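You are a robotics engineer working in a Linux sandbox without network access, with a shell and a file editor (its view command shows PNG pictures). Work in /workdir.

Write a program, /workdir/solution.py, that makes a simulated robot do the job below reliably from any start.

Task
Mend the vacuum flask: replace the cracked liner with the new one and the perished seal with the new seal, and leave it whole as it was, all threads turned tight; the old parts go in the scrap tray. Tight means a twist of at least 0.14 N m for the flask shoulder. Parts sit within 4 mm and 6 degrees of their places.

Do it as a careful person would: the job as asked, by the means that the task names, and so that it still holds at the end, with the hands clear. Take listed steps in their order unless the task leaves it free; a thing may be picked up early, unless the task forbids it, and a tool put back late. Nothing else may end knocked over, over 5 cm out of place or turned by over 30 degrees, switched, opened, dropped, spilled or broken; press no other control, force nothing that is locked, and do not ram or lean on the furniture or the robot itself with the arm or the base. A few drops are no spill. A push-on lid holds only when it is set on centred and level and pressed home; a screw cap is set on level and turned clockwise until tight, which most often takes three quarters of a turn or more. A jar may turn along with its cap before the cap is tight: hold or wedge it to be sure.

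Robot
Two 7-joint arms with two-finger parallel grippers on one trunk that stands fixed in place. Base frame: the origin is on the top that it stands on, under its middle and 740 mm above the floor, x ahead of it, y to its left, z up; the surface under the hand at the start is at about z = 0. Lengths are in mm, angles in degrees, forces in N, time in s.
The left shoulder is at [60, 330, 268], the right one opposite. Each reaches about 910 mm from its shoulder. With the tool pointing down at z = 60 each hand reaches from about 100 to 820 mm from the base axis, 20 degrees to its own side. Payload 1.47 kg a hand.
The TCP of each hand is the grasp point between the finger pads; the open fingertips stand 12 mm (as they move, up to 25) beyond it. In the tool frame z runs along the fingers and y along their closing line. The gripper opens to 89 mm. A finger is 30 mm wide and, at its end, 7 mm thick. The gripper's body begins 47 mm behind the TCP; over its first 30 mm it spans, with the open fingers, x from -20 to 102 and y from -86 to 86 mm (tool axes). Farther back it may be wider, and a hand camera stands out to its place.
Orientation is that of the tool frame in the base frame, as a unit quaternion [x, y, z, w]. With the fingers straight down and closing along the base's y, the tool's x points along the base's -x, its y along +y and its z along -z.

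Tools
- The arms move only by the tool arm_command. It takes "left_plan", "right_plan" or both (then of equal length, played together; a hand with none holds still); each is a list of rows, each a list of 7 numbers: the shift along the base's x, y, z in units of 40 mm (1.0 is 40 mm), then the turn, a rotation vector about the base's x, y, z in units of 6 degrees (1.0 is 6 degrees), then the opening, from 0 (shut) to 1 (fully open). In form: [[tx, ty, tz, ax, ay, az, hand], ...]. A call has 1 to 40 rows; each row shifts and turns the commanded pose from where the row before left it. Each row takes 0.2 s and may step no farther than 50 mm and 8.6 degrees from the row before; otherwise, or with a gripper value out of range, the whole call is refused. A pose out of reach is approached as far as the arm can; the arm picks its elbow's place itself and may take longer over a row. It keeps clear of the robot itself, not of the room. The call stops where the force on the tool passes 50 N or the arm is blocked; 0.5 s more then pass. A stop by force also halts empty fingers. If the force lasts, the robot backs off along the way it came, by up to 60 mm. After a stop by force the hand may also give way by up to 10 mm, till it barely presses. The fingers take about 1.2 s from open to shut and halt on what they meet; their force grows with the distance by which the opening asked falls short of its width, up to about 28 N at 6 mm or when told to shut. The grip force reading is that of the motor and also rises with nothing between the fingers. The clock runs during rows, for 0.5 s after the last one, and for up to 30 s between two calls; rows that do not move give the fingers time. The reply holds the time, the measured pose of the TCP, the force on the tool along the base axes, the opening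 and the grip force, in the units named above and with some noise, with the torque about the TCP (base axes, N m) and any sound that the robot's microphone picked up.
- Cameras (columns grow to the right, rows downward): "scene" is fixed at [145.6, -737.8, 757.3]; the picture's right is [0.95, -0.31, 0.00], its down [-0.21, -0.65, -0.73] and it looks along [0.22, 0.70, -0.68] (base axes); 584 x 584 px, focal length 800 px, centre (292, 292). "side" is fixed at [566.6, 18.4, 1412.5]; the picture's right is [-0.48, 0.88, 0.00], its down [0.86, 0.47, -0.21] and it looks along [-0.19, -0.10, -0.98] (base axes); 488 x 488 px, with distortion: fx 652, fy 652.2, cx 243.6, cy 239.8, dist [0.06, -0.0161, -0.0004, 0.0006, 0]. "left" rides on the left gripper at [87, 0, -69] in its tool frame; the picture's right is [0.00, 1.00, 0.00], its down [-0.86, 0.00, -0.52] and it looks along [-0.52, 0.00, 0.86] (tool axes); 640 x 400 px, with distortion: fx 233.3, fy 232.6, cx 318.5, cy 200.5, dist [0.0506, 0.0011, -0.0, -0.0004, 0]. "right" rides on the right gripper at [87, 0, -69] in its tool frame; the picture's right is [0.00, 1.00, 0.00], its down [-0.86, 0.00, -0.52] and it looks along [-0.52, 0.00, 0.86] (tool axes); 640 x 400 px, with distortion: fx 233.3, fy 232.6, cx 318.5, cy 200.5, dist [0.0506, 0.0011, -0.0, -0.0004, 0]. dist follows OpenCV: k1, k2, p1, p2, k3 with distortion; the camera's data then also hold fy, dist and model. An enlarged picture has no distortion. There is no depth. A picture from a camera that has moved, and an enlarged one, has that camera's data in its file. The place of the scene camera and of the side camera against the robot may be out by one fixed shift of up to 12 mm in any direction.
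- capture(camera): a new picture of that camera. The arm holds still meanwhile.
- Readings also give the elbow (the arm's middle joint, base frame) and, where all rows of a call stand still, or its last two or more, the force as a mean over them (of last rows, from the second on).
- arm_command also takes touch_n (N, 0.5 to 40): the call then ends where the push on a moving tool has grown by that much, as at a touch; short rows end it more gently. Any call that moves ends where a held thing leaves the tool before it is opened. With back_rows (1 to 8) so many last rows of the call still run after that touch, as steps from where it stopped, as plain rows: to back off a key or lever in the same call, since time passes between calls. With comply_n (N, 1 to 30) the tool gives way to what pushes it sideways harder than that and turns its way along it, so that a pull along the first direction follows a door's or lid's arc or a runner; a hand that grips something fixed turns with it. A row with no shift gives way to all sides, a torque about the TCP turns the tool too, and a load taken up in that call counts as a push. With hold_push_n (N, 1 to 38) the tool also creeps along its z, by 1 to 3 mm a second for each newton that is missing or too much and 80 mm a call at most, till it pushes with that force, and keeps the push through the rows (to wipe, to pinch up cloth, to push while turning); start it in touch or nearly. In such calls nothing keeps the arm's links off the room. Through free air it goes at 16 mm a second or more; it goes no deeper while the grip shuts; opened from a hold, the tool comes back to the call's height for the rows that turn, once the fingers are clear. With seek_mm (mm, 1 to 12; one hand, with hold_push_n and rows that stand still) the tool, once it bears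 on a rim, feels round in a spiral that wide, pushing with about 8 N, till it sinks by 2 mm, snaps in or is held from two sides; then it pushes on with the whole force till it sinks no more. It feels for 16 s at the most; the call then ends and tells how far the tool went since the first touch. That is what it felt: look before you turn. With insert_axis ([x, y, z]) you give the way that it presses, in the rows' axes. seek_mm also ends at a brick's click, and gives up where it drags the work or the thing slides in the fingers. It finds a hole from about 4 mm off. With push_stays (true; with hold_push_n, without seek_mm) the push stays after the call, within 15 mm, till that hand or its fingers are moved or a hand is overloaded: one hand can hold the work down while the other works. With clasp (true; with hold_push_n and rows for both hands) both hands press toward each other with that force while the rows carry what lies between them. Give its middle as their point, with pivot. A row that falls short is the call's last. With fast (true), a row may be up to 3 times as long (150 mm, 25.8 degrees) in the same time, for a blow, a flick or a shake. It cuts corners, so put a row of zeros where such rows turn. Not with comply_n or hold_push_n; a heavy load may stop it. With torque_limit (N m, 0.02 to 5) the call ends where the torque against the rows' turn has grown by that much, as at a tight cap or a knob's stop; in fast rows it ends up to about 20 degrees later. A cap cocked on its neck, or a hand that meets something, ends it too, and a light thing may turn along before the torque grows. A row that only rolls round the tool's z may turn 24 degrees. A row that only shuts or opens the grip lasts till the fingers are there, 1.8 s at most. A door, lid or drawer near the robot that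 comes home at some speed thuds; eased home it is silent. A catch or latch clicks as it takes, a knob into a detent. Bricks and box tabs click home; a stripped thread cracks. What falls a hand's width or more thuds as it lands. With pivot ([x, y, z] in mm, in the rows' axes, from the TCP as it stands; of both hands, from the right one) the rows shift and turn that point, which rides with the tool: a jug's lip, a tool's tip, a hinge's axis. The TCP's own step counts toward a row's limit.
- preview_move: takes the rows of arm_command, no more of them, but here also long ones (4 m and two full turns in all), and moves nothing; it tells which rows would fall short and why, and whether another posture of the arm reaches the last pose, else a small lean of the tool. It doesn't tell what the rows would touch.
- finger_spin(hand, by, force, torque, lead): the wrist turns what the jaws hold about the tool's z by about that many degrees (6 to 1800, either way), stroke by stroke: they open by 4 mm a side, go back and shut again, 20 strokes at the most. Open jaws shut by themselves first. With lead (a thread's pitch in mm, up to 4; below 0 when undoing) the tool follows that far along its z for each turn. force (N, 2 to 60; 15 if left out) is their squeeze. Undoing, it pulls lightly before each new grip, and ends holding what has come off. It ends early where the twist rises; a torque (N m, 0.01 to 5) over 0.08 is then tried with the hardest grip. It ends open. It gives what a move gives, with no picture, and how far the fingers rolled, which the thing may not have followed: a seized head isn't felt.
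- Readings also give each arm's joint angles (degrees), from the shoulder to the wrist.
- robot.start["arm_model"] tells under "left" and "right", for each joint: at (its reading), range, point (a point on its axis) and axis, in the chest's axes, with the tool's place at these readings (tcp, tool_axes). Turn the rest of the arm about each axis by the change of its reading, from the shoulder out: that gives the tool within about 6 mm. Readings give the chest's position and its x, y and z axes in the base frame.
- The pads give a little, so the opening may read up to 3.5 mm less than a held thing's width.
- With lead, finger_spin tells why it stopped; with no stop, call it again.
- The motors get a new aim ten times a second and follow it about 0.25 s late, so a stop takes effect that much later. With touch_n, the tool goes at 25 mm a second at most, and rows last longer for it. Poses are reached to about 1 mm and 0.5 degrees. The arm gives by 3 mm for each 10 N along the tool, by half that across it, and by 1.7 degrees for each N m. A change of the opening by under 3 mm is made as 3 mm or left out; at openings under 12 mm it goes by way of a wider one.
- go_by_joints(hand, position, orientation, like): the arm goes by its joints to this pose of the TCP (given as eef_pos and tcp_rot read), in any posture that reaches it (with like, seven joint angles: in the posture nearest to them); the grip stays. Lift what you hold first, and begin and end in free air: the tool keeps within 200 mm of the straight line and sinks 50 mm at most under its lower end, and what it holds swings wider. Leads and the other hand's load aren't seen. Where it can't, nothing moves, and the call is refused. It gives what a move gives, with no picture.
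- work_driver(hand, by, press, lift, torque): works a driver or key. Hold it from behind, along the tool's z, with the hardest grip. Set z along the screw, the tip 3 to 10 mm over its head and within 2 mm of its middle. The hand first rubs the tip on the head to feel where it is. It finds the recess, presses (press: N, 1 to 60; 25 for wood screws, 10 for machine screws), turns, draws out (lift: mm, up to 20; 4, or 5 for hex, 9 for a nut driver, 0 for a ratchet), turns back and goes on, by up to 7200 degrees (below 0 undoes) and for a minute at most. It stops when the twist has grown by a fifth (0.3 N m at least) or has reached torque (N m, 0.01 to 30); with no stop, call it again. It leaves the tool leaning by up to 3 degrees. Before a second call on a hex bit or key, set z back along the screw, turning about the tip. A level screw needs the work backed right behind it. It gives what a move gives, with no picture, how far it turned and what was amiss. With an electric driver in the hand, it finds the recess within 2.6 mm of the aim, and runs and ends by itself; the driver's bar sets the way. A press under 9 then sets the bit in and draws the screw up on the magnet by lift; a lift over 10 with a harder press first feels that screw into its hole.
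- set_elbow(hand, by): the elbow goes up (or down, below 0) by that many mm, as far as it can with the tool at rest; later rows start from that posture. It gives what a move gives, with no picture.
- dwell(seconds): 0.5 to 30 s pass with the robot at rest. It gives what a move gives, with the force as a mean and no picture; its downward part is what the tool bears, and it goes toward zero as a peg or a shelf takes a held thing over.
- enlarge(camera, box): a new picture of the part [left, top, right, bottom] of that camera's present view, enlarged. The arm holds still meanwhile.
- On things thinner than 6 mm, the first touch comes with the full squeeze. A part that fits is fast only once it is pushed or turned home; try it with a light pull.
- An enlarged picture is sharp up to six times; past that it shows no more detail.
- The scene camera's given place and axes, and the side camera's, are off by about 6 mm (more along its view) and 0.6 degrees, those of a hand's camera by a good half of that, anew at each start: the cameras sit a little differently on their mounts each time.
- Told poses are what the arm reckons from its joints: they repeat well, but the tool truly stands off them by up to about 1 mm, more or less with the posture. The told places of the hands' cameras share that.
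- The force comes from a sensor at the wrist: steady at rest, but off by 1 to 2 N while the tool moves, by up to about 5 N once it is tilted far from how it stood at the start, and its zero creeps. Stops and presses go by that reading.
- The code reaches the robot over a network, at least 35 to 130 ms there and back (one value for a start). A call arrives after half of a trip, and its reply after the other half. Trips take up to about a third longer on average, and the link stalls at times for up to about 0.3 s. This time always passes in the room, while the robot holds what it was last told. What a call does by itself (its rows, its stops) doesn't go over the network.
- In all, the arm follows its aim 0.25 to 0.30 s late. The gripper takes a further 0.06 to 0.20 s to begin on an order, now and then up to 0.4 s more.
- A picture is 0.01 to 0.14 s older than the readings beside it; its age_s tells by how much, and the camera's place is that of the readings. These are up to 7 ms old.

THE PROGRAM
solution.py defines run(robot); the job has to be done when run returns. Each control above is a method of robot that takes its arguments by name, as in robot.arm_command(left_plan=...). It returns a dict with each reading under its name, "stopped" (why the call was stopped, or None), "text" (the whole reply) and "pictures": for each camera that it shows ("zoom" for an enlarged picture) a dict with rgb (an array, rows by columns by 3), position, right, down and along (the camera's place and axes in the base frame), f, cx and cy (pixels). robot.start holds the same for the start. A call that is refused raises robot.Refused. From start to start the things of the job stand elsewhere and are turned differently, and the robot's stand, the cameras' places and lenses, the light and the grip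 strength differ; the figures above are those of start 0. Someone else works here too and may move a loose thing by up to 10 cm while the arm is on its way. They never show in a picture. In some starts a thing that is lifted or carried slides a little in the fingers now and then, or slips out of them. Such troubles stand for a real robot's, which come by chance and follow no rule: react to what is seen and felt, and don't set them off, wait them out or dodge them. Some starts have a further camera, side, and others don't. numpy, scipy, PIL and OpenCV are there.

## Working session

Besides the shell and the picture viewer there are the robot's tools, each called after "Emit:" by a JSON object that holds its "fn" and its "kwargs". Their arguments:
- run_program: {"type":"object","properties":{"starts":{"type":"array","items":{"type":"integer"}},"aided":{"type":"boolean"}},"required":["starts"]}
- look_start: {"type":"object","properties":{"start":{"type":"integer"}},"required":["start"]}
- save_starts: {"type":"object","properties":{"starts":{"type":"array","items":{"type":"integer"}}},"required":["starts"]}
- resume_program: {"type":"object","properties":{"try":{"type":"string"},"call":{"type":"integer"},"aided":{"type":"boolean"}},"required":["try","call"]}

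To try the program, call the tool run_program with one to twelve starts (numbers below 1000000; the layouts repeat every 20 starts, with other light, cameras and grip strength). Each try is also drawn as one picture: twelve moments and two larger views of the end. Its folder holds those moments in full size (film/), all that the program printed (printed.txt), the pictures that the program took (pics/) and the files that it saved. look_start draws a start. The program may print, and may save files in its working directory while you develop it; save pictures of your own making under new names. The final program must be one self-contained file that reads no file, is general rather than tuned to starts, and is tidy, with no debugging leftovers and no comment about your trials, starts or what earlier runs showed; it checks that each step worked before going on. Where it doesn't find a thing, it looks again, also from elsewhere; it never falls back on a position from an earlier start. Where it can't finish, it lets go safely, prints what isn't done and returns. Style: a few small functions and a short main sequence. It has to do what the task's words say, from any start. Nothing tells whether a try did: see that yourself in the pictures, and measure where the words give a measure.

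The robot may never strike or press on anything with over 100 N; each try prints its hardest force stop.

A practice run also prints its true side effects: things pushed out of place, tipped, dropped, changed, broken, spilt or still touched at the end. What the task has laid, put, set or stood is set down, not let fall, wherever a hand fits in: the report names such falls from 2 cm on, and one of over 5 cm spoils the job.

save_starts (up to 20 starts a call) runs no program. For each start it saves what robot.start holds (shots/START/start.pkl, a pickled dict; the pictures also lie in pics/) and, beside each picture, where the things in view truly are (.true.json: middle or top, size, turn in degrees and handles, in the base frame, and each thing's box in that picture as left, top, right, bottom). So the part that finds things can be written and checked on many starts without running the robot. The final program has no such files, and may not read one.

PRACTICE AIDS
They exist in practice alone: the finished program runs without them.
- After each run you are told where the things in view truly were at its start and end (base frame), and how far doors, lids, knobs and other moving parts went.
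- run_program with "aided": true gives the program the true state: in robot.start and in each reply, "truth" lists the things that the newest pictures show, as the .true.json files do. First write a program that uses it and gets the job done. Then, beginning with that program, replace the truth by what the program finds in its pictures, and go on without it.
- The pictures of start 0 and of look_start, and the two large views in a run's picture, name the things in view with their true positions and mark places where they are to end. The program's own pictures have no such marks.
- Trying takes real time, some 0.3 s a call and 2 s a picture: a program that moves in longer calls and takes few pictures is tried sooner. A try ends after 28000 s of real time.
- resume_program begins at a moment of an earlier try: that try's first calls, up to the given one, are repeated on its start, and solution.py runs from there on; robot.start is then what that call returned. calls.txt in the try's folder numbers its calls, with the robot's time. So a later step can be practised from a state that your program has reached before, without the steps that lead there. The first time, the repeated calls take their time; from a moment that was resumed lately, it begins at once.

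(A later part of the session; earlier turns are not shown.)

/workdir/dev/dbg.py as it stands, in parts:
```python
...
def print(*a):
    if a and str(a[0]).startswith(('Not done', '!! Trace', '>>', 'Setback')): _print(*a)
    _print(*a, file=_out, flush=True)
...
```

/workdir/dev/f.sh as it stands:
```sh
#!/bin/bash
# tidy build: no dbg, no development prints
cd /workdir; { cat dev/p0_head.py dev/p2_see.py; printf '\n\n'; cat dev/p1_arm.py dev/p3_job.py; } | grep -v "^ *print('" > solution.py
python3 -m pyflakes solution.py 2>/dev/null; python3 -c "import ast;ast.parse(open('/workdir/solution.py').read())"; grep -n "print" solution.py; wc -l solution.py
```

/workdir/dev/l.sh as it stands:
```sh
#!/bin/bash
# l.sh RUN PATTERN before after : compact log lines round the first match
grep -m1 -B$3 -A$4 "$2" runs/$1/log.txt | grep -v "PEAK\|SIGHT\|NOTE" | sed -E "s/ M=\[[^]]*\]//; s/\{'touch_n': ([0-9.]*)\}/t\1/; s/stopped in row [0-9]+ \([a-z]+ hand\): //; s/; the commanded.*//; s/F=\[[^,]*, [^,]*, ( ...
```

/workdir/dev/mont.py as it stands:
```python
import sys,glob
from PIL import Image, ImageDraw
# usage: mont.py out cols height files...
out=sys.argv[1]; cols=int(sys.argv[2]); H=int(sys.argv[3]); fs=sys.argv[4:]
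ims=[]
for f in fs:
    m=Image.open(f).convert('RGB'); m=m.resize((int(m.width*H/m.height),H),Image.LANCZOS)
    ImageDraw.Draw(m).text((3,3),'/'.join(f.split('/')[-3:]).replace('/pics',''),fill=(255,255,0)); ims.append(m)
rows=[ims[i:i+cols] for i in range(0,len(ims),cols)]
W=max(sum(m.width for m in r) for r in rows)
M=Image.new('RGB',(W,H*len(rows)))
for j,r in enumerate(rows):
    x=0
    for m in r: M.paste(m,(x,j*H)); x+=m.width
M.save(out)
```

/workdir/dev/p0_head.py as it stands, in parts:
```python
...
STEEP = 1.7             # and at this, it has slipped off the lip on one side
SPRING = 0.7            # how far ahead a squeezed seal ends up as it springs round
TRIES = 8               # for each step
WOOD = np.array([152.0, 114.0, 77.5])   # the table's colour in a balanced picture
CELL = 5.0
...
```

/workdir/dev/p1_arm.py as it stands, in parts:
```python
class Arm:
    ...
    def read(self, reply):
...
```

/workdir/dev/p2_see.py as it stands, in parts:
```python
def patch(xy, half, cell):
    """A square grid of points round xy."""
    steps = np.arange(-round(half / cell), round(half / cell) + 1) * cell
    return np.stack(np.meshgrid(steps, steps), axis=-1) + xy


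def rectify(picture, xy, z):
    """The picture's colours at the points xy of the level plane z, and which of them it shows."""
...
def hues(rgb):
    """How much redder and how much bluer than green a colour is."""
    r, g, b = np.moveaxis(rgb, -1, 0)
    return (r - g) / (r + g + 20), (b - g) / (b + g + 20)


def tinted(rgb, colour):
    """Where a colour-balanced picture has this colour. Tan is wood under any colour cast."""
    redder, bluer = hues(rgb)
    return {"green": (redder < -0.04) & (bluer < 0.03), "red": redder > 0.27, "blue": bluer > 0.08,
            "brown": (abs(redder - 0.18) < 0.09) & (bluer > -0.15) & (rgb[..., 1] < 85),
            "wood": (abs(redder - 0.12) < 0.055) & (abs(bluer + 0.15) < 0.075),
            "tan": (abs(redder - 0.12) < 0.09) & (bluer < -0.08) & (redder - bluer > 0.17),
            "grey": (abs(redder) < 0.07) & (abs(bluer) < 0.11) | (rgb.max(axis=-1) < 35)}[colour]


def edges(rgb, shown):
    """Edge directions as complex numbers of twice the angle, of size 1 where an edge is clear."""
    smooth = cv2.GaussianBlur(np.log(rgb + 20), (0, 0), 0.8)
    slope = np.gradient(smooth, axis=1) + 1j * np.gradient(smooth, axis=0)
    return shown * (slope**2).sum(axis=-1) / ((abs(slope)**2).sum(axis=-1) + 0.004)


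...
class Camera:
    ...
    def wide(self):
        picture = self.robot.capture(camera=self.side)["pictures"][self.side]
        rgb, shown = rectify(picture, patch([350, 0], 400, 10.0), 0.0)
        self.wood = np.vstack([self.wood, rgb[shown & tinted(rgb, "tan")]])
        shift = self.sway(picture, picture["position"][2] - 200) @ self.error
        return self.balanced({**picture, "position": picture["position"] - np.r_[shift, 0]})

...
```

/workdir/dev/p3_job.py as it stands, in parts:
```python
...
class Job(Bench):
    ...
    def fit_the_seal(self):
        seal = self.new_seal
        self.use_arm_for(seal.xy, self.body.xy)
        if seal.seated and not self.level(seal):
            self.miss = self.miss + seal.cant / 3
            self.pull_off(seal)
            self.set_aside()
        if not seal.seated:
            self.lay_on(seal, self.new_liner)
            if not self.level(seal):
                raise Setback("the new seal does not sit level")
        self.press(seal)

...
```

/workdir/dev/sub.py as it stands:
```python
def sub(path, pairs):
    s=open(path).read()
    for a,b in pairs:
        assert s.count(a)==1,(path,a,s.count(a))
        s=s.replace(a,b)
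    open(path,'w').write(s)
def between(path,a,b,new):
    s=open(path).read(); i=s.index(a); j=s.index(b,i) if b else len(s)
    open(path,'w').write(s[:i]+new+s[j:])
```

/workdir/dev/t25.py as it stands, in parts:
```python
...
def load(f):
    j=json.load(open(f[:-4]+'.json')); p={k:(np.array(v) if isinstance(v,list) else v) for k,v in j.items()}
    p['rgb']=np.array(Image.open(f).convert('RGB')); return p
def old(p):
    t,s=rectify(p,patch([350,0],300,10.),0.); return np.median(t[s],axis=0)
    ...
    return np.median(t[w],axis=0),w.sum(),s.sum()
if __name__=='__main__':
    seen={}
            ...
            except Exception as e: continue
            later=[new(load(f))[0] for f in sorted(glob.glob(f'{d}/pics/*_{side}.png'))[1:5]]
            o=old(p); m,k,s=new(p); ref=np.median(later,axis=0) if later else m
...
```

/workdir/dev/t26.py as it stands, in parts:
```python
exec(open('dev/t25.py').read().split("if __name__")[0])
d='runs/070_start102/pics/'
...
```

Emit:
{"fn": "run_program", "kwargs": {"starts": [102,45,111,74,66,69,43,56,57,60,52,79], "aided": true}}

```text
start 102: the program ran to its end; ended at 1873 s after 1019 calls; force stops 0; side effects: none; picture: runs/071_start102/film.png
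truly, at the start (base frame, mm): flask body middle [181.0, 50.0, 68.0], turned -130.0 degrees; new liner middle [327.0, -299.0, 96.0], turned -99.0 degrees; new seal middle [323.0, 84.0, 6.0], turned 155.0 degrees; flask cover middle [198.0, 70.0, 207.0], turned -130.0 degrees; flask shoulder middle [198.0, 70.0, 166.0], turned -130.0 degrees; scrap tray top [283.0, 250.0, 4.0], turned 90.0 degrees; flask leaflet middle [518.0, 139.0, 133.0], turned -91.0 degrees
truly, at the end (base frame, mm): flask body middle [193.0, 48.0, 68.0], turned -113.0 degrees; new liner middle [202.0, 70.0, 103.0], turned -135.0 degrees; new seal middle [360.0, -470.0, 6.0], turned 26.0 degrees; pouring ring middle [494.0, -185.0, 88.0], turned -10.0 degrees; cork stopper middle [494.0, -185.0, 84.0], turned -11.0 degrees; flask cover middle [316.0, -106.0, 36.0], turned -130.0 degrees; flask shoulder middle [494.0, -185.0, 43.0], turned -10.0 degrees; cracked liner middle [245.0, 255.0, 97.0], turned -113.0 degrees; perished seal middle [334.0, 253.0, 10.0], turned 178.0 degrees; scrap tray top [283.0, 250.0, 4.0], turned 90.0 degrees; spares carton middle [585.0, -480.0, 60.0], turned -86.0 degrees; liner carton middle [327.0, -299.0, 25.0], turned -99.0 degrees
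Setback: the new seal has been moved.
Setback: the fingers met something at the new seal.
>> right 0.7:ok 1.3:1.7@-152 0.7:ok 1.3:ok 0.7:ok 1.3:1.2@-175

start 45: the program ran to its end; ended at 381 s after 222 calls; force stops 0; side effects: none; picture: runs/071_start45/film.png
truly, at the start (base frame, mm): flask body middle [118.0, -40.0, 68.0], turned -96.0 degrees; new liner middle [255.0, -245.0, 96.0], turned -117.0 degrees; new seal middle [370.0, -31.0, 6.0], turned -67.0 degrees; flask cover middle [121.0, -15.0, 207.0], turned -96.0 degrees; flask shoulder middle [121.0, -15.0, 166.0], turned -96.0 degrees; scrap tray top [283.0, 250.0, 4.0], turned 90.0 degrees; flask leaflet middle [543.0, 111.0, 133.0], turned -95.0 degrees; scrap tray middle [283.0, 250.0, 18.0], turned -90.0 degrees; liner carton middle [255.0, -245.0, 25.0], turned -117.0 degrees
truly, at the end (base frame, mm): flask body middle [133.0, -36.0, 68.0], turned -67.0 degrees; new liner middle [255.0, -245.0, 96.0], turned -117.0 degrees; new seal middle [370.0, -31.0, 6.0], turned -67.0 degrees; pouring ring middle [457.0, -203.0, 88.0], turned -97.0 degrees; cork stopper middle [457.0, -203.0, 84.0], turned -97.0 degrees; flask cover middle [301.0, 74.0, 36.0], turned -87.0 degrees; flask shoulder middle [457.0, -203.0, 43.0], turned -97.0 degrees; cracked liner middle [123.0, -13.0, 103.0], turned -67.0 degrees; perished seal middle [123.0, -13.0, 192.0], turned -68.0 degrees; scrap tray top [283.0, 250.0, 4.0], turned 90.0 degrees; scrap tray middle [283.0, 250.0, 18.0], turned -90.0 degrees; flask leaflet middle [543.0, 111.0, 133.0], turned -95.0 degrees
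Setback: the scrap tray was not found.
Setback: the scrap tray was not found.
Setback: the scrap tray was not found.
Setback: the scrap tray was not found.
Setback: the scrap tray was not found.
Setback: the scrap tray was not found.
Setback: the scrap tray was not found.
Setback: the scrap tray was not found.
Not done scrap_the_seal

start 111: the program ran to its end; ended at 1639 s after 897 calls; force stops 0; side effects: none; picture: runs/071_start111/film.png
truly, at the start (base frame, mm): flask body middle [386.0, -223.0, 68.0], turned -94.0 degrees; new liner middle [519.0, -374.0, 96.0], turned -52.0 degrees; new seal middle [393.0, -413.0, 6.0], turned -67.0 degrees; flask cover middle [387.0, -198.0, 207.0], turned -94.0 degrees; flask shoulder middle [387.0, -198.0, 166.0], turned -94.0 degrees; scrap tray top [383.0, 150.0, 4.0], turned 90.0 degrees; liner carton middle [519.0, -374.0, 25.0], turned -52.0 degrees
truly, at the end (base frame, mm): flask body middle [393.0, -223.0, 68.0], turned -81.0 degrees; new liner middle [388.0, -197.0, 103.0], turned 137.0 degrees; new seal middle [367.0, -456.0, 6.0], turned 125.0 degrees; pouring ring middle [595.0, -214.0, 88.0], turned -71.0 degrees; cork stopper middle [594.0, -214.0, 84.0], turned -72.0 degrees; flask cover middle [242.0, -50.0, 36.0], turned -104.0 degrees; flask shoulder middle [594.0, -214.0, 43.0], turned -71.0 degrees; cracked liner middle [341.0, 151.0, 97.0], turned -85.0 degrees; scrap tray top [383.0, 150.0, 4.0], turned 90.0 degrees; liner carton middle [519.0, -374.0, 25.0], turned -52.0 degrees; spares carton middle [683.0, -580.0, 60.0], turned -86.0 degrees
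Setback: the right hand was held up on its way (stopped in row 8 (right hand): the held thing left the tool; the commanded pose is now the measured one).
Setback: the new seal has been moved.
>> right 0.7:1.2@153 1.3:1.7@-157 0.7:ok 1.3:1.5@-171 0.7:ok 1.3:3.3@-177

start 74: the program ran to its end; ended at 1579 s after 848 calls; force stops 0; side effects: none; picture: runs/071_start74/film.png
truly, at the start (base frame, mm): flask body middle [395.0, -136.0, 68.0], turned -39.0 degrees; new liner middle [391.0, -330.0, 96.0], turned -80.0 degrees; new seal middle [233.0, -150.0, 6.0], turned -101.0 degrees; flask cover middle [375.0, -120.0, 207.0], turned -39.0 degrees; flask shoulder middle [375.0, -120.0, 166.0], turned -39.0 degrees; scrap tray top [333.0, 200.0, 4.0], turned 90.0 degrees; flask leaflet middle [560.0, 206.0, 133.0], turned -90.0 degrees; scrap tray middle [333.0, 200.0, 18.0], turned -90.0 degrees
truly, at the end (base frame, mm): flask body middle [402.0, -130.0, 68.0], turned -25.0 degrees; new liner middle [380.0, -118.0, 103.0], turned -149.0 degrees; new seal middle [356.0, -498.0, 6.0], turned -45.0 degrees; pouring ring middle [201.0, -4.0, 88.0], turned -15.0 degrees; cork stopper middle [200.0, -5.0, 84.0], turned -16.0 degrees; flask cover middle [561.0, -221.0, 36.0], turned -39.0 degrees; flask shoulder middle [201.0, -4.0, 43.0], turned -14.0 degrees; cracked liner middle [291.0, 205.0, 97.0], turned -25.0 degrees; perished seal middle [386.0, 210.0, 10.0], turned -115.0 degrees; scrap tray top [333.0, 200.0, 4.0], turned 90.0 degrees; liner carton middle [390.0, -330.0, 25.0], turned -80.0 degrees; spares carton middle [633.0, -530.0, 60.0], turned -86.0 degrees
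>> right 0.7:2.4@180 1.3:ok 0.7:1.2@-178 1.3:3.1@-177 0.7:1.8@-16 1.3:2.8@-178

start 66: the program ran to its end; ended at 184 s after 101 calls; force stops 0; side effects: none; picture: runs/071_start66/film.png
truly, at the start (base frame, mm): flask body middle [232.0, 93.0, 68.0], turned -106.0 degrees; new liner middle [332.0, -186.0, 96.0], turned -92.0 degrees; new seal middle [325.0, -58.0, 6.0], turned 18.0 degrees; flask cover middle [239.0, 117.0, 207.0], turned -106.0 degrees; flask shoulder middle [239.0, 117.0, 166.0], turned -106.0 degrees; scrap tray top [333.0, 350.0, 4.0], turned 90.0 degrees
truly, at the end (base frame, mm): flask body middle [232.0, 93.0, 68.0], turned -106.0 degrees; new liner middle [332.0, -186.0, 96.0], turned -92.0 degrees; new seal middle [325.0, -58.0, 6.0], turned 18.0 degrees; pouring ring middle [239.0, 117.0, 211.0], turned -106.0 degrees; cork stopper middle [239.0, 117.0, 207.0], turned -106.0 degrees; flask cover middle [707.0, -6.0, 29.0], turned -153.0 degrees; flask shoulder middle [239.0, 117.0, 166.0], turned -106.0 degrees; scrap tray top [333.0, 350.0, 4.0], turned 90.0 degrees
Setback: the right hand was held up on its way (stopped in row 7 (right hand): the held thing left the tool; the commanded pose is now the measured one).
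Setback: the flask cover was not found.
Setback: the flask cover was not found.
Setback: the flask cover was not found.
Setback: the flask cover was not found.
Setback: the flask cover was not found.
Setback: the flask cover was not found.
Setback: the flask cover was not found.
Not done take_the_cover_off

start 69: the program ran to its end; ended at 1156 s after 571 calls; force stops 0; side effects: none; picture: runs/071_start69/film.png
truly, at the start (base frame, mm): flask body middle [431.0, 71.0, 68.0], turned -90.0 degrees; new liner middle [518.0, -179.0, 96.0], turned -114.0 degrees; new seal middle [406.0, -49.0, 6.0], turned 46.0 degrees; flask cover middle [431.0, 96.0, 207.0], turned -90.0 degrees; flask shoulder middle [431.0, 96.0, 166.0], turned -90.0 degrees; scrap tray top [383.0, 350.0, 4.0], turned 90.0 degrees
truly, at the end (base frame, mm): flask body middle [438.0, 76.0, 68.0], turned -76.0 degrees; new liner middle [432.0, 101.0, 103.0], turned 162.0 degrees; new seal middle [427.0, 20.0, 6.0], turned 46.0 degrees; pouring ring middle [275.0, -80.0, 88.0], turned -72.0 degrees; cork stopper middle [275.0, -80.0, 84.0], turned -76.0 degrees; flask cover middle [226.0, 54.0, 36.0], turned -77.0 degrees; flask shoulder middle [275.0, -80.0, 43.0], turned -72.0 degrees; cracked liner middle [342.0, 356.0, 97.0], turned -56.0 degrees; perished seal middle [428.0, 355.0, 10.0], turned -13.0 degrees; scrap tray top [383.0, 350.0, 4.0], turned 90.0 degrees; liner carton middle [518.0, -179.0, 25.0], turned -114.0 degrees
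Setback: the flask cover is not in the hand.
Setback: the new seal has been moved.
Setback: the fingers met something at the new seal.
Setback: the fingers met something at the new seal.
Setback: the fingers met something at the new seal.
Setback: the fingers met something at the new seal.
Setback: the fingers met something at the new seal.
Setback: the fingers met something at the new seal.
Setback: the fingers met something at the new seal.
>> right

start 43: the program ran to its end; ended at 1416 s after 797 calls; force stops 0; side effects: none; picture: runs/071_start43/film.png
truly, at the start (base frame, mm): flask body middle [324.0, -156.0, 68.0], turned -90.0 degrees; new liner middle [389.0, -311.0, 96.0], turned -119.0 degrees; new seal middle [534.0, -229.0, 6.0], turned 177.0 degrees; flask cover middle [324.0, -131.0, 207.0], turned -90.0 degrees; flask shoulder middle [324.0, -131.0, 166.0], turned -90.0 degrees; scrap tray top [383.0, 150.0, 4.0], turned 90.0 degrees; liner carton middle [389.0, -311.0, 25.0], turned -119.0 degrees
truly, at the end (base frame, mm): flask body middle [336.0, -153.0, 68.0], turned -72.0 degrees; new liner middle [329.0, -128.0, 103.0], turned 25.0 degrees; new seal middle [531.0, -210.0, 6.0], turned 55.0 degrees; pouring ring middle [591.0, -356.0, 88.0], turned -88.0 degrees; cork stopper middle [590.0, -356.0, 84.0], turned -89.0 degrees; flask cover middle [175.0, 16.0, 36.0], turned -121.0 degrees; flask shoulder middle [590.0, -356.0, 43.0], turned -88.0 degrees; cracked liner middle [346.0, 155.0, 97.0], turned -72.0 degrees; perished seal middle [436.0, 155.0, 10.0], turned 20.0 degrees; scrap tray top [383.0, 150.0, 4.0], turned 90.0 degrees; liner carton middle [389.0, -311.0, 25.0], turned -119.0 degrees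; flask leaflet middle [630.0, 102.0, 133.0], turned -94.0 degrees
>> right 0.7:ok 1.3:ok 0.7:ok 1.3:ok 0.7:ok 1.3:ok

start 56: the program ran to its end; ended at 1392 s after 763 calls; force stops 0; side effects: none; picture: runs/071_start56/film.png
truly, at the start (base frame, mm): flask body middle [303.0, -57.0, 68.0], turned -105.0 degrees; new liner middle [546.0, -155.0, 96.0], turned -89.0 degrees; new seal middle [408.0, -263.0, 6.0], turned -164.0 degrees; flask cover middle [309.0, -33.0, 207.0], turned -105.0 degrees; flask shoulder middle [309.0, -33.0, 166.0], turned -105.0 degrees; scrap tray top [383.0, 250.0, 4.0], turned 90.0 degrees; scrap tray middle [383.0, 250.0, 18.0], turned -90.0 degrees; flask leaflet middle [662.0, 171.0, 133.0], turned -90.0 degrees
truly, at the end (base frame, mm): flask body middle [309.0, -56.0, 68.0], turned -95.0 degrees; new liner middle [311.0, -33.0, 103.0], turned -159.0 degrees; new seal middle [384.0, -233.0, 6.0], turned -30.0 degrees; pouring ring middle [528.0, -329.0, 88.0], turned -105.0 degrees; cork stopper middle [528.0, -330.0, 84.0], turned -105.0 degrees; flask cover middle [385.0, -394.0, 36.0], turned -105.0 degrees; flask shoulder middle [529.0, -330.0, 43.0], turned -104.0 degrees; cracked liner middle [345.0, 251.0, 97.0], turned -102.0 degrees; perished seal middle [435.0, 255.0, 10.0], turned -104.0 degrees; scrap tray top [383.0, 250.0, 4.0], turned 90.0 degrees; liner carton middle [546.0, -155.0, 25.0], turned -89.0 degrees
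>> right 0.7:2.4@179 1.3:1.1@-78 0.7:2.8@-178 1.3:0.8@57 0.7:1.4@-170 1.3:2.5@-173

start 57: the program ran to its end; ended at 1446 s after 788 calls; force stops 0; side effects: none; picture: runs/071_start57/film.png
truly, at the start (base frame, mm): flask body middle [274.0, 14.0, 68.0], turned -154.0 degrees; new liner middle [439.0, -234.0, 96.0], turned -73.0 degrees; new seal middle [230.0, -160.0, 6.0], turned 77.0 degrees; flask cover middle [297.0, 25.0, 207.0], turned -154.0 degrees; flask shoulder middle [297.0, 25.0, 166.0], turned -154.0 degrees; scrap tray top [333.0, 250.0, 4.0], turned 90.0 degrees; scrap tray middle [333.0, 250.0, 18.0], turned -90.0 degrees; flask leaflet middle [574.0, 108.0, 133.0], turned -92.0 degrees; liner carton middle [439.0, -234.0, 25.0], turned -73.0 degrees
truly, at the end (base frame, mm): flask body middle [283.0, 10.0, 68.0], turned -130.0 degrees; new liner middle [301.0, 30.0, 103.0], turned 75.0 degrees; new seal middle [289.0, -164.0, 6.0], turned -15.0 degrees; pouring ring middle [120.0, 35.0, 88.0], turned -130.0 degrees; cork stopper middle [120.0, 34.0, 84.0], turned -130.0 degrees; flask cover middle [383.0, -396.0, 36.0], turned -174.0 degrees; flask shoulder middle [120.0, 35.0, 43.0], turned -130.0 degrees; cracked liner middle [297.0, 255.0, 97.0], turned -130.0 degrees; perished seal middle [385.0, 254.0, 10.0], turned 152.0 degrees; scrap tray top [333.0, 250.0, 4.0], turned 90.0 degrees; liner carton middle [439.0, -234.0, 25.0], turned -73.0 degrees; flask leaflet middle [574.0, 108.0, 133.0], turned -92.0 degrees
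>> right 0.7:ok 1.3:ok 0.7:ok 1.3:ok 0.7:ok 1.3:ok

start 60: the program ran to its end; ended at 1564 s after 842 calls; force stops 0; side effects: none; picture: runs/071_start60/film.png
truly, at the start (base frame, mm): flask body middle [357.0, -154.0, 68.0], turned -68.0 degrees; new liner middle [419.0, -347.0, 96.0], turned -122.0 degrees; new seal middle [169.0, -246.0, 6.0], turned 30.0 degrees; flask cover middle [348.0, -131.0, 207.0], turned -68.0 degrees; flask shoulder middle [348.0, -131.0, 166.0], turned -68.0 degrees; scrap tray top [383.0, 150.0, 4.0], turned 90.0 degrees; liner carton middle [419.0, -347.0, 25.0], turned -122.0 degrees; scrap tray middle [383.0, 150.0, 18.0], turned -90.0 degrees; flask leaflet middle [637.0, 69.0, 133.0], turned -84.0 degrees
truly, at the end (base frame, mm): flask body middle [367.0, -148.0, 68.0], turned -48.0 degrees; new liner middle [351.0, -130.0, 103.0], turned 165.0 degrees; new seal middle [346.0, -505.0, 6.0], turned 165.0 degrees; flask cover middle [175.0, -14.0, 36.0], turned -78.0 degrees; flask shoulder middle [586.0, -255.0, 43.0], turned 79.0 degrees; cracked liner middle [340.0, 155.0, 97.0], turned -48.0 degrees; perished seal middle [431.0, 155.0, 10.0], turned 75.0 degrees; scrap tray top [383.0, 150.0, 4.0], turned 90.0 degrees; liner carton middle [419.0, -347.0, 25.0], turned -122.0 degrees; spares carton middle [683.0, -580.0, 60.0], turned -86.0 degrees
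>> right 0.7:ok 1.3:ok 0.7:ok 1.3:ok 0.7:ok 1.3:ok

start 52: the program ran to its end; ended at 1486 s after 785 calls; force stops 0; side effects: none; picture: runs/071_start52/film.png
truly, at the start (base frame, mm): flask body middle [349.0, -80.0, 68.0], turned -110.0 degrees; new liner middle [530.0, -273.0, 96.0], turned -89.0 degrees; new seal middle [374.0, -228.0, 6.0], turned 31.0 degrees; flask cover middle [357.0, -56.0, 207.0], turned -110.0 degrees; flask shoulder middle [357.0, -56.0, 166.0], turned -110.0 degrees; scrap tray top [383.0, 250.0, 4.0], turned 90.0 degrees; scrap tray middle [383.0, 250.0, 18.0], turned -90.0 degrees; flask leaflet middle [642.0, 239.0, 133.0], turned -84.0 degrees
truly, at the end (base frame, mm): flask body middle [356.0, -80.0, 68.0], turned -96.0 degrees; new liner middle [358.0, -56.0, 103.0], turned -155.0 degrees; new seal middle [356.0, -265.0, 6.0], turned 145.0 degrees; pouring ring middle [561.0, -105.0, 88.0], turned -103.0 degrees; cork stopper middle [561.0, -106.0, 84.0], turned -103.0 degrees; flask cover middle [161.0, 16.0, 36.0], turned -109.0 degrees; flask shoulder middle [561.0, -105.0, 43.0], turned -103.0 degrees; cracked liner middle [344.0, 257.0, 97.0], turned -96.0 degrees; perished seal middle [434.0, 255.0, 10.0], turned -85.0 degrees; scrap tray top [383.0, 250.0, 4.0], turned 90.0 degrees; liner carton middle [530.0, -273.0, 25.0], turned -89.0 degrees
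>> right 0.7:ok 1.3:ok 0.7:ok 1.3:ok 0.7:ok 1.3:ok

start 79: the program ran to its end; ended at 1628 s after 891 calls; force stops 0; side effects: none; picture: runs/071_start79/film.png
truly, at the start (base frame, mm): flask body middle [374.0, -107.0, 68.0], turned -85.0 degrees; new liner middle [275.0, -258.0, 96.0], turned -90.0 degrees; new seal middle [256.0, 4.0, 6.0], turned -4.0 degrees; flask cover middle [372.0, -82.0, 207.0], turned -85.0 degrees; flask shoulder middle [372.0, -82.0, 166.0], turned -85.0 degrees; scrap tray top [283.0, 250.0, 4.0], turned 90.0 degrees; liner carton middle [275.0, -258.0, 25.0], turned -90.0 degrees; flask leaflet middle [530.0, 234.0, 133.0], turned -92.0 degrees
truly, at the end (base frame, mm): flask body middle [398.0, -97.0, 68.0], turned -65.0 degrees; new liner middle [387.0, -74.0, 103.0], turned -170.0 degrees; new seal middle [190.0, -4.0, 6.0], turned -23.0 degrees; pouring ring middle [400.0, -375.0, 88.0], turned -140.0 degrees; cork stopper middle [399.0, -375.0, 84.0], turned -140.0 degrees; flask cover middle [540.0, -204.0, 36.0], turned -98.0 degrees; flask shoulder middle [400.0, -375.0, 43.0], turned -140.0 degrees; cracked liner middle [246.0, 257.0, 97.0], turned -65.0 degrees; perished seal middle [330.0, 255.0, 10.0], turned -145.0 degrees; scrap tray top [283.0, 250.0, 4.0], turned 90.0 degrees; liner carton middle [275.0, -258.0, 25.0], turned -90.0 degrees; scrap tray middle [283.0, 250.0, 18.0], turned -90.0 degrees
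Setback: the fingers met something at the new seal.
>> right 0.7:ok 1.3:1.5@65 0.7:ok 1.3:ok 0.7:ok 1.3:ok
```

```bash
cd /workdir; P=runs/071_start45/pics; ls $P | grep "left.png" | tr '\n' ' '; grep -n "TRAY\|STEP" runs/071_start45/log.txt; python3 dev/mont.py /tmp/m.png 3 280 $(ls $P/*_left.png | head -6); W=150 dev/l.sh 071_start69 "cover is not in the hand" 14 3;  W=150 dev/l.sh 071_start69 "fingers met something" 12 1
```

```text
000_left.png 125_left.png 130_left.png 135_left.png 144_left.png 148_left.png 154_left.png 160_left.png 165_left.png 170_left.png 179_left.png 183_left.png 189_left.png 197_left.png 201_left.png 207_left.png 213_left.png 217_left.png 223_left.png 231_left.png 235_left.png 241_left.png 249_left.png 253_left.png 259_left.png 10:STEP find_the_parts
21:   TRAY (array([285., 255.]), 175) 0.76 [283.0, 250.0, 4.0]
25:STEP take_the_cover_off
64:STEP unscrew_the_shoulder
140:STEP scrap_the_seal
T scrap tray [383.0,350.0,18.0] yaw -90.0 tilt 0 [0.0,35.0]
LOCATED flask cover [429.5,98.24] err [-1.5  2.2] cam [0.88,-2.68,0.0,-0.0]
GAP flask cover 50 0.0 -93 566
17 r 23  p=[429.2,97.8,299.3] h=130 F0.0 w=80.8 g=0.2 j=[42,18,9,83,-3,80,-79]
18 r 2  p=[428.7,98.0,273.2] h=130 F0.2 w=80.8 g=0.1 j=[44,18,6,87,-2,76,-80]
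19 r 13 t3.0 p=[429.3,98.3,217.4] h=130 F0.1 w=80.8 g=0.1 j=[44,19,6,94,-2,67,-79]
20 r 3  p=[429.3,98.4,217.7] h=130 F0.19 w=58.4 g=27.0 j=[44,19,6,94,-2,67,-79]
21 r 7  p=[428.9,98.2,232.7] h=130 F-0.47 w=58.4 g=27.4 j=[44,18,6,93,-2,69,-79]
22 r 5  p=[429.2,97.7,312.8] h=130 F-0.1 w=58.4 g=26.9 j=[44,18,7,80,-2,82,-79]
23 r 12  p=[224.9,55.2,312.8] h=140 F-0.6 w=58.4 g=27.2 j=[50,-12,15,115,4,77,-76]
24 r 10  p=[224.8,54.6,71.9] h=140 F-0.3 w=58.1 g=6.1 j=[49,6,18,139,-3,35,-71]
Setback: the flask cover is not in the hand.
25 r 1  p=[224.8,54.7,72.0] h=140 F-0.16 w=58.1 g=26.9 j=[49,6,18,139,-3,35,-71]
26 r 11  p=[224.5,54.7,300.5] h=140 F-0.4 w=58.1 g=27.1 j=[52,-12,13,118,3,74,-76]
334 r enlarge locate:new seal
LOCATED new seal [426.43,21.79] err [-0.6  1.8] cam [0.92,-2.57,-0.3,0.03]
335 r 15  p=[340.1,-200.3,300.3] h=25 F0.6 w=66.5 g=0.0 j=[15,-34,7,135,4,78,-5]
336 r 6  p=[340.0,-200.0,300.0] h=25 F0.65 w=66.5 g=0.1 j=[14,-13,10,117,1,100,-2]
GAP new seal -38 24 -15 508
337 r 14  p=[425.6,25.1,299.9] h=-80 F1.1 w=66.5 g=0.0 j=[16,-3,19,112,26,62,105]
338 r 5  p=[425.5,24.8,200.6] h=-80 F1.3 w=66.5 g=0.0 j=[17,3,20,123,28,47,99]
339 r capture straddle:new seal
THERE new seal 1.0 0.82
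340 r 36 t3.0 p=[426.7,24.8,66.6] h=-80 F2.6 w=66.5 g=0.5 j=[18,18,21,128,33,27,89] STOP the force on the tool changed by as much as was asked
Setback: the fingers met something at the new seal.
341 r 1  p=[425.7,24.5,66.6] h=-80 F2.23 w=66.8 g=0.1 j=[18,18,21,128,33,27,89]
```

View /tmp/m.png

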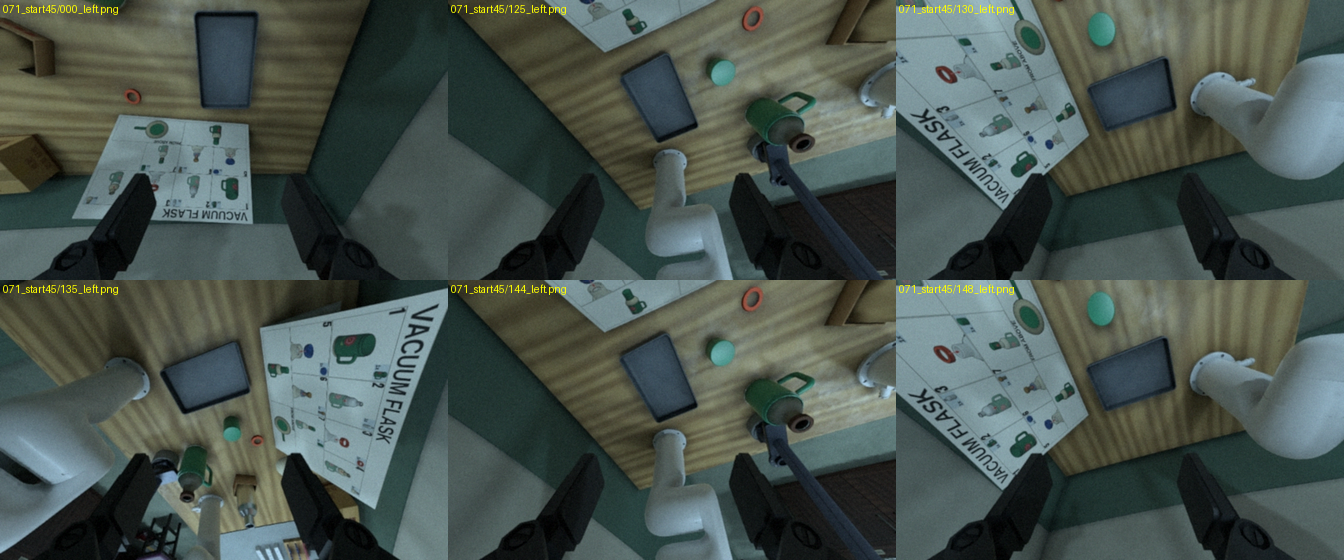

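```bash
cd /workdir && cat > dev/t27.py <<'EOF'
exec(open('dev/t25.py').read().split("if __name__")[0])
def wood(p):
    t,s=rectify(p,patch([350,0],400,10.),0.); c=t[s]; w=np.subtract(*hues(c))
    return c[w>np.percentile(w,90)-0.1]
R=[];S=[];N=[]
for d in sorted(glob.glob('runs/06[679]_start*')+glob.glob('runs/07[01]_start*')):
    for side in ('left','right'):
        fs=sorted(glob.glob(f'{d}/pics/*_{side}.png'))
        if len(fs)<3: continue
        W=[wood(load(f)) for f in fs[1:7]]; m=np.median(np.vstack(W),axis=0)
        R.append(m*WOOD0/old(load(fs[0])) if (WOOD0:=np.array([150,116,81.])) is not None else 0)
        dev=np.array([np.r_[np.array(hues(np.median(w,axis=0)))-hues(m),np.median(w,axis=0)[1]/m[1],len(w)] for w in W]); S+=list(dev)
        N.append(np.r_[hues(m),m[1]])
        if np.abs(dev[:,:2]).max()>.02 or '_start45' in d or '_start102' in d: print(d,side,N[-1],np.abs(dev[:,:2]).max(0),dev[:,3])
R=np.array(R); print(len(R),np.median(R,axis=0),np.percentile(np.array(hues(R)),[5,50,95],axis=1))
print(np.percentile(S,[0,1,50,99,100],axis=0)); print(np.percentile(N,[0,5,50,95,100],axis=0))
EOF
python3 dev/t27.py
```

```text
runs/066_start45 left [-0.   -0.1  90.67] [0.   0.01] [1154. 2891. 1165. 2698. 1150. 2748.]
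runs/066_start45 right [  0.08  -0.15 119.99] [0.01 0.01] [3505. 2184. 2715. 2699. 1439.  852.]
runs/066_start46 right [  0.1   -0.16 111.81] [0.01 0.02] [4281. 2354. 3593. 3039. 1995. 1193.]
runs/066_start48 right [  0.12  -0.16 122.13] [0.04 0.01] [3775. 2370. 3387. 3094. 1838.  515.]
runs/067_start53 right [  0.11  -0.17 107.69] [0.02 0.02] [4079. 2599. 3632. 3223. 2952. 1664.]
runs/067_start56 right [  0.12  -0.18 129.36] [0.01 0.03] [3841. 2405. 3356. 3130. 2735.  823.]
runs/067_start66 right [  0.12  -0.18 122.59] [0.06 0.03] [4238. 2308. 3554. 3046. 2007.  993.]
runs/070_start102 left [  0.1   -0.14 108.15] [0.01 0.01] [1016. 2880. 1008. 2893. 1013. 2881.]
runs/070_start102 right [ 0.12 -0.17 98.74] [0.01 0.02] [3422. 2248. 2735. 2515.]
runs/070_start106 right [  0.11  -0.18 119.18] [0.01 0.02] [4317. 2476. 3663. 3070. 2002.  968.]
runs/070_start108 right [  0.07  -0.15 147.09] [0.07 0.05] [3841. 2348. 3395. 3078. 1830.  360.]
runs/071_start102 left [  0.1   -0.14 108.08] [0.01 0.  ] [2086. 1026. 2891. 1008. 2736. 1013.]
runs/071_start102 right [ 0.12 -0.17 99.03] [0.01 0.02] [3441. 2262. 2718. 2524. 1612. 1775.]
runs/071_start45 left [-0.   -0.1  98.17] [0.01 0.01] [2078. 1159. 2856. 2090. 1154. 2877.]
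runs/071_start45 right [  0.08  -0.15 119.25] [0.   0.01] [3495. 2181. 2720. 2703.]
runs/071_start56 right [  0.12  -0.18 129.61] [0.01 0.03] [3848. 2389. 3357. 3134. 2749.  848.]
105 [152.44 114.71  78.33] [[ 0.12 -0.18]
 [ 0.13 -0.17]
 [ 0.15 -0.15]]
[[  -0.01   -0.05    0.43  360.  ]
 [  -0.01   -0.01    0.8   854.  ]
 [   0.     -0.      1.   2815.  ]
 [   0.01    0.02    1.13 4264.4 ]
 [   0.07    0.02    1.18 4402.  ]]
[[ -0.    -0.21  90.67]
 [  0.07  -0.19  93.67]
 [  0.1   -0.16 113.92]
 [  0.13  -0.12 135.93]
 [  0.17  -0.1  155.98]]
```

```bash
cd /workdir && cat > /tmp/ed.py <<'EOF'
import sys; sys.path.insert(0,'dev')
from sub import *
sub('dev/p0_head.py', [('WOOD = np.array([152.0, 114.0, 77.5])', 'WOOD = np.array([152.0, 114.5, 78.0])'),
 ('SPRING = 0.7            #', 'SPRING = 0.35           #')])
sub('dev/p2_see.py', [
('''        rgb, shown = rectify(picture, patch([350, 0], 400, 10.0), 0.0)
        self.wood = np.vstack([self.wood, rgb[shown & tinted(rgb, "tan")]])
''', '''        self.wood = np.vstack([self.wood, wood_in(picture)])
'''),
(''' Tan is wood under any colour cast.''', ''),
('''            "tan": (abs(redder - 0.12) < 0.09) & (bluer < -0.08) & (redder - bluer > 0.17),
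''', ''),
('''def edges(rgb''', '''def wood_in(picture):
    """Samples of the table's colour: under any colour cast, wood is the warmest large area."""
    rgb, shown = rectify(picture, patch([350, 0], 400, 10.0), 0.0)
    warmth = np.subtract(*hues(rgb))
    return rgb[shown & (warmth > np.percentile(warmth[shown], 90) - 0.1)]


def edges(rgb'''),
])
sub('dev/p3_job.py', [('seal.cant / 3', 'seal.cant / 6')])
EOF
python3 /tmp/ed.py; dev/f.sh; cp solution.py dev/final_v2.py; P=runs/069_start69/pics; ls $P | grep zoom.png | tail -12 | tr '\n' ' '; grep -n "enlarge locate:new seal" runs/069_start69/log.txt | head -3;  python3 - <<'EOF'
import pickle
for e in pickle.load(open('/workdir/runs/069_start69/log.pkl','rb')):
    if 'new seal' in e['tag']: print(e['n'],e['tag'],e['kind'],end='; ')
EOF
```

```text
1026:            print(f"Setback: {trouble}.")
1038:            print(f"Not done: {left}. Reason: {setback}.")
1040 solution.py
595_zoom.png 597_zoom.png 600_zoom.png 603_zoom.png 620_zoom.png 623_zoom.png 628_zoom.png 630_zoom.png 636_zoom.png 638_zoom.png 641_zoom.png 644_zoom.png 338: 221 r enlarge locate:new seal
342: 223 r enlarge locate:new seal
390: 262 r enlarge locate:new seal
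221 locate:new seal enlarge; 223 locate:new seal enlarge; 226 straddle:new seal capture; 233 straddle:new seal capture; 262 locate:new seal enlarge; 264 locate:new seal enlarge; 272 locate:new seal enlarge; 274 locate:new seal enlarge; 296 locate:new seal enlarge; 299 locate:new seal enlarge; 301 locate:new seal enlarge; 303 look_round:new seal capture; 305 look_round:new seal capture; 307 locate:new seal enlarge; 309 locate:new seal enlarge; 344 locate:new seal enlarge; 347 locate:new seal enlarge; 353 straddle:new seal capture; 384 locate:new seal enlarge; 387 locate:new seal enlarge; 394 straddle:new seal capture; 425 locate:new seal enlarge; 428 locate:new seal enlarge; 434 straddle:new seal capture; 465 locate:new seal enlarge; 468 locate:new seal enlarge; 474 straddle:new seal capture; 504 locate:new seal enlarge; 507 locate:new seal enlarge; 514 straddle:new seal capture; 545 locate:new seal enlarge; 548 locate:new seal enlarge; 555 straddle:new seal capture; 585 locate:new seal enlarge; 588 locate:new seal enlarge; 594 straddle:new seal capture; 
```

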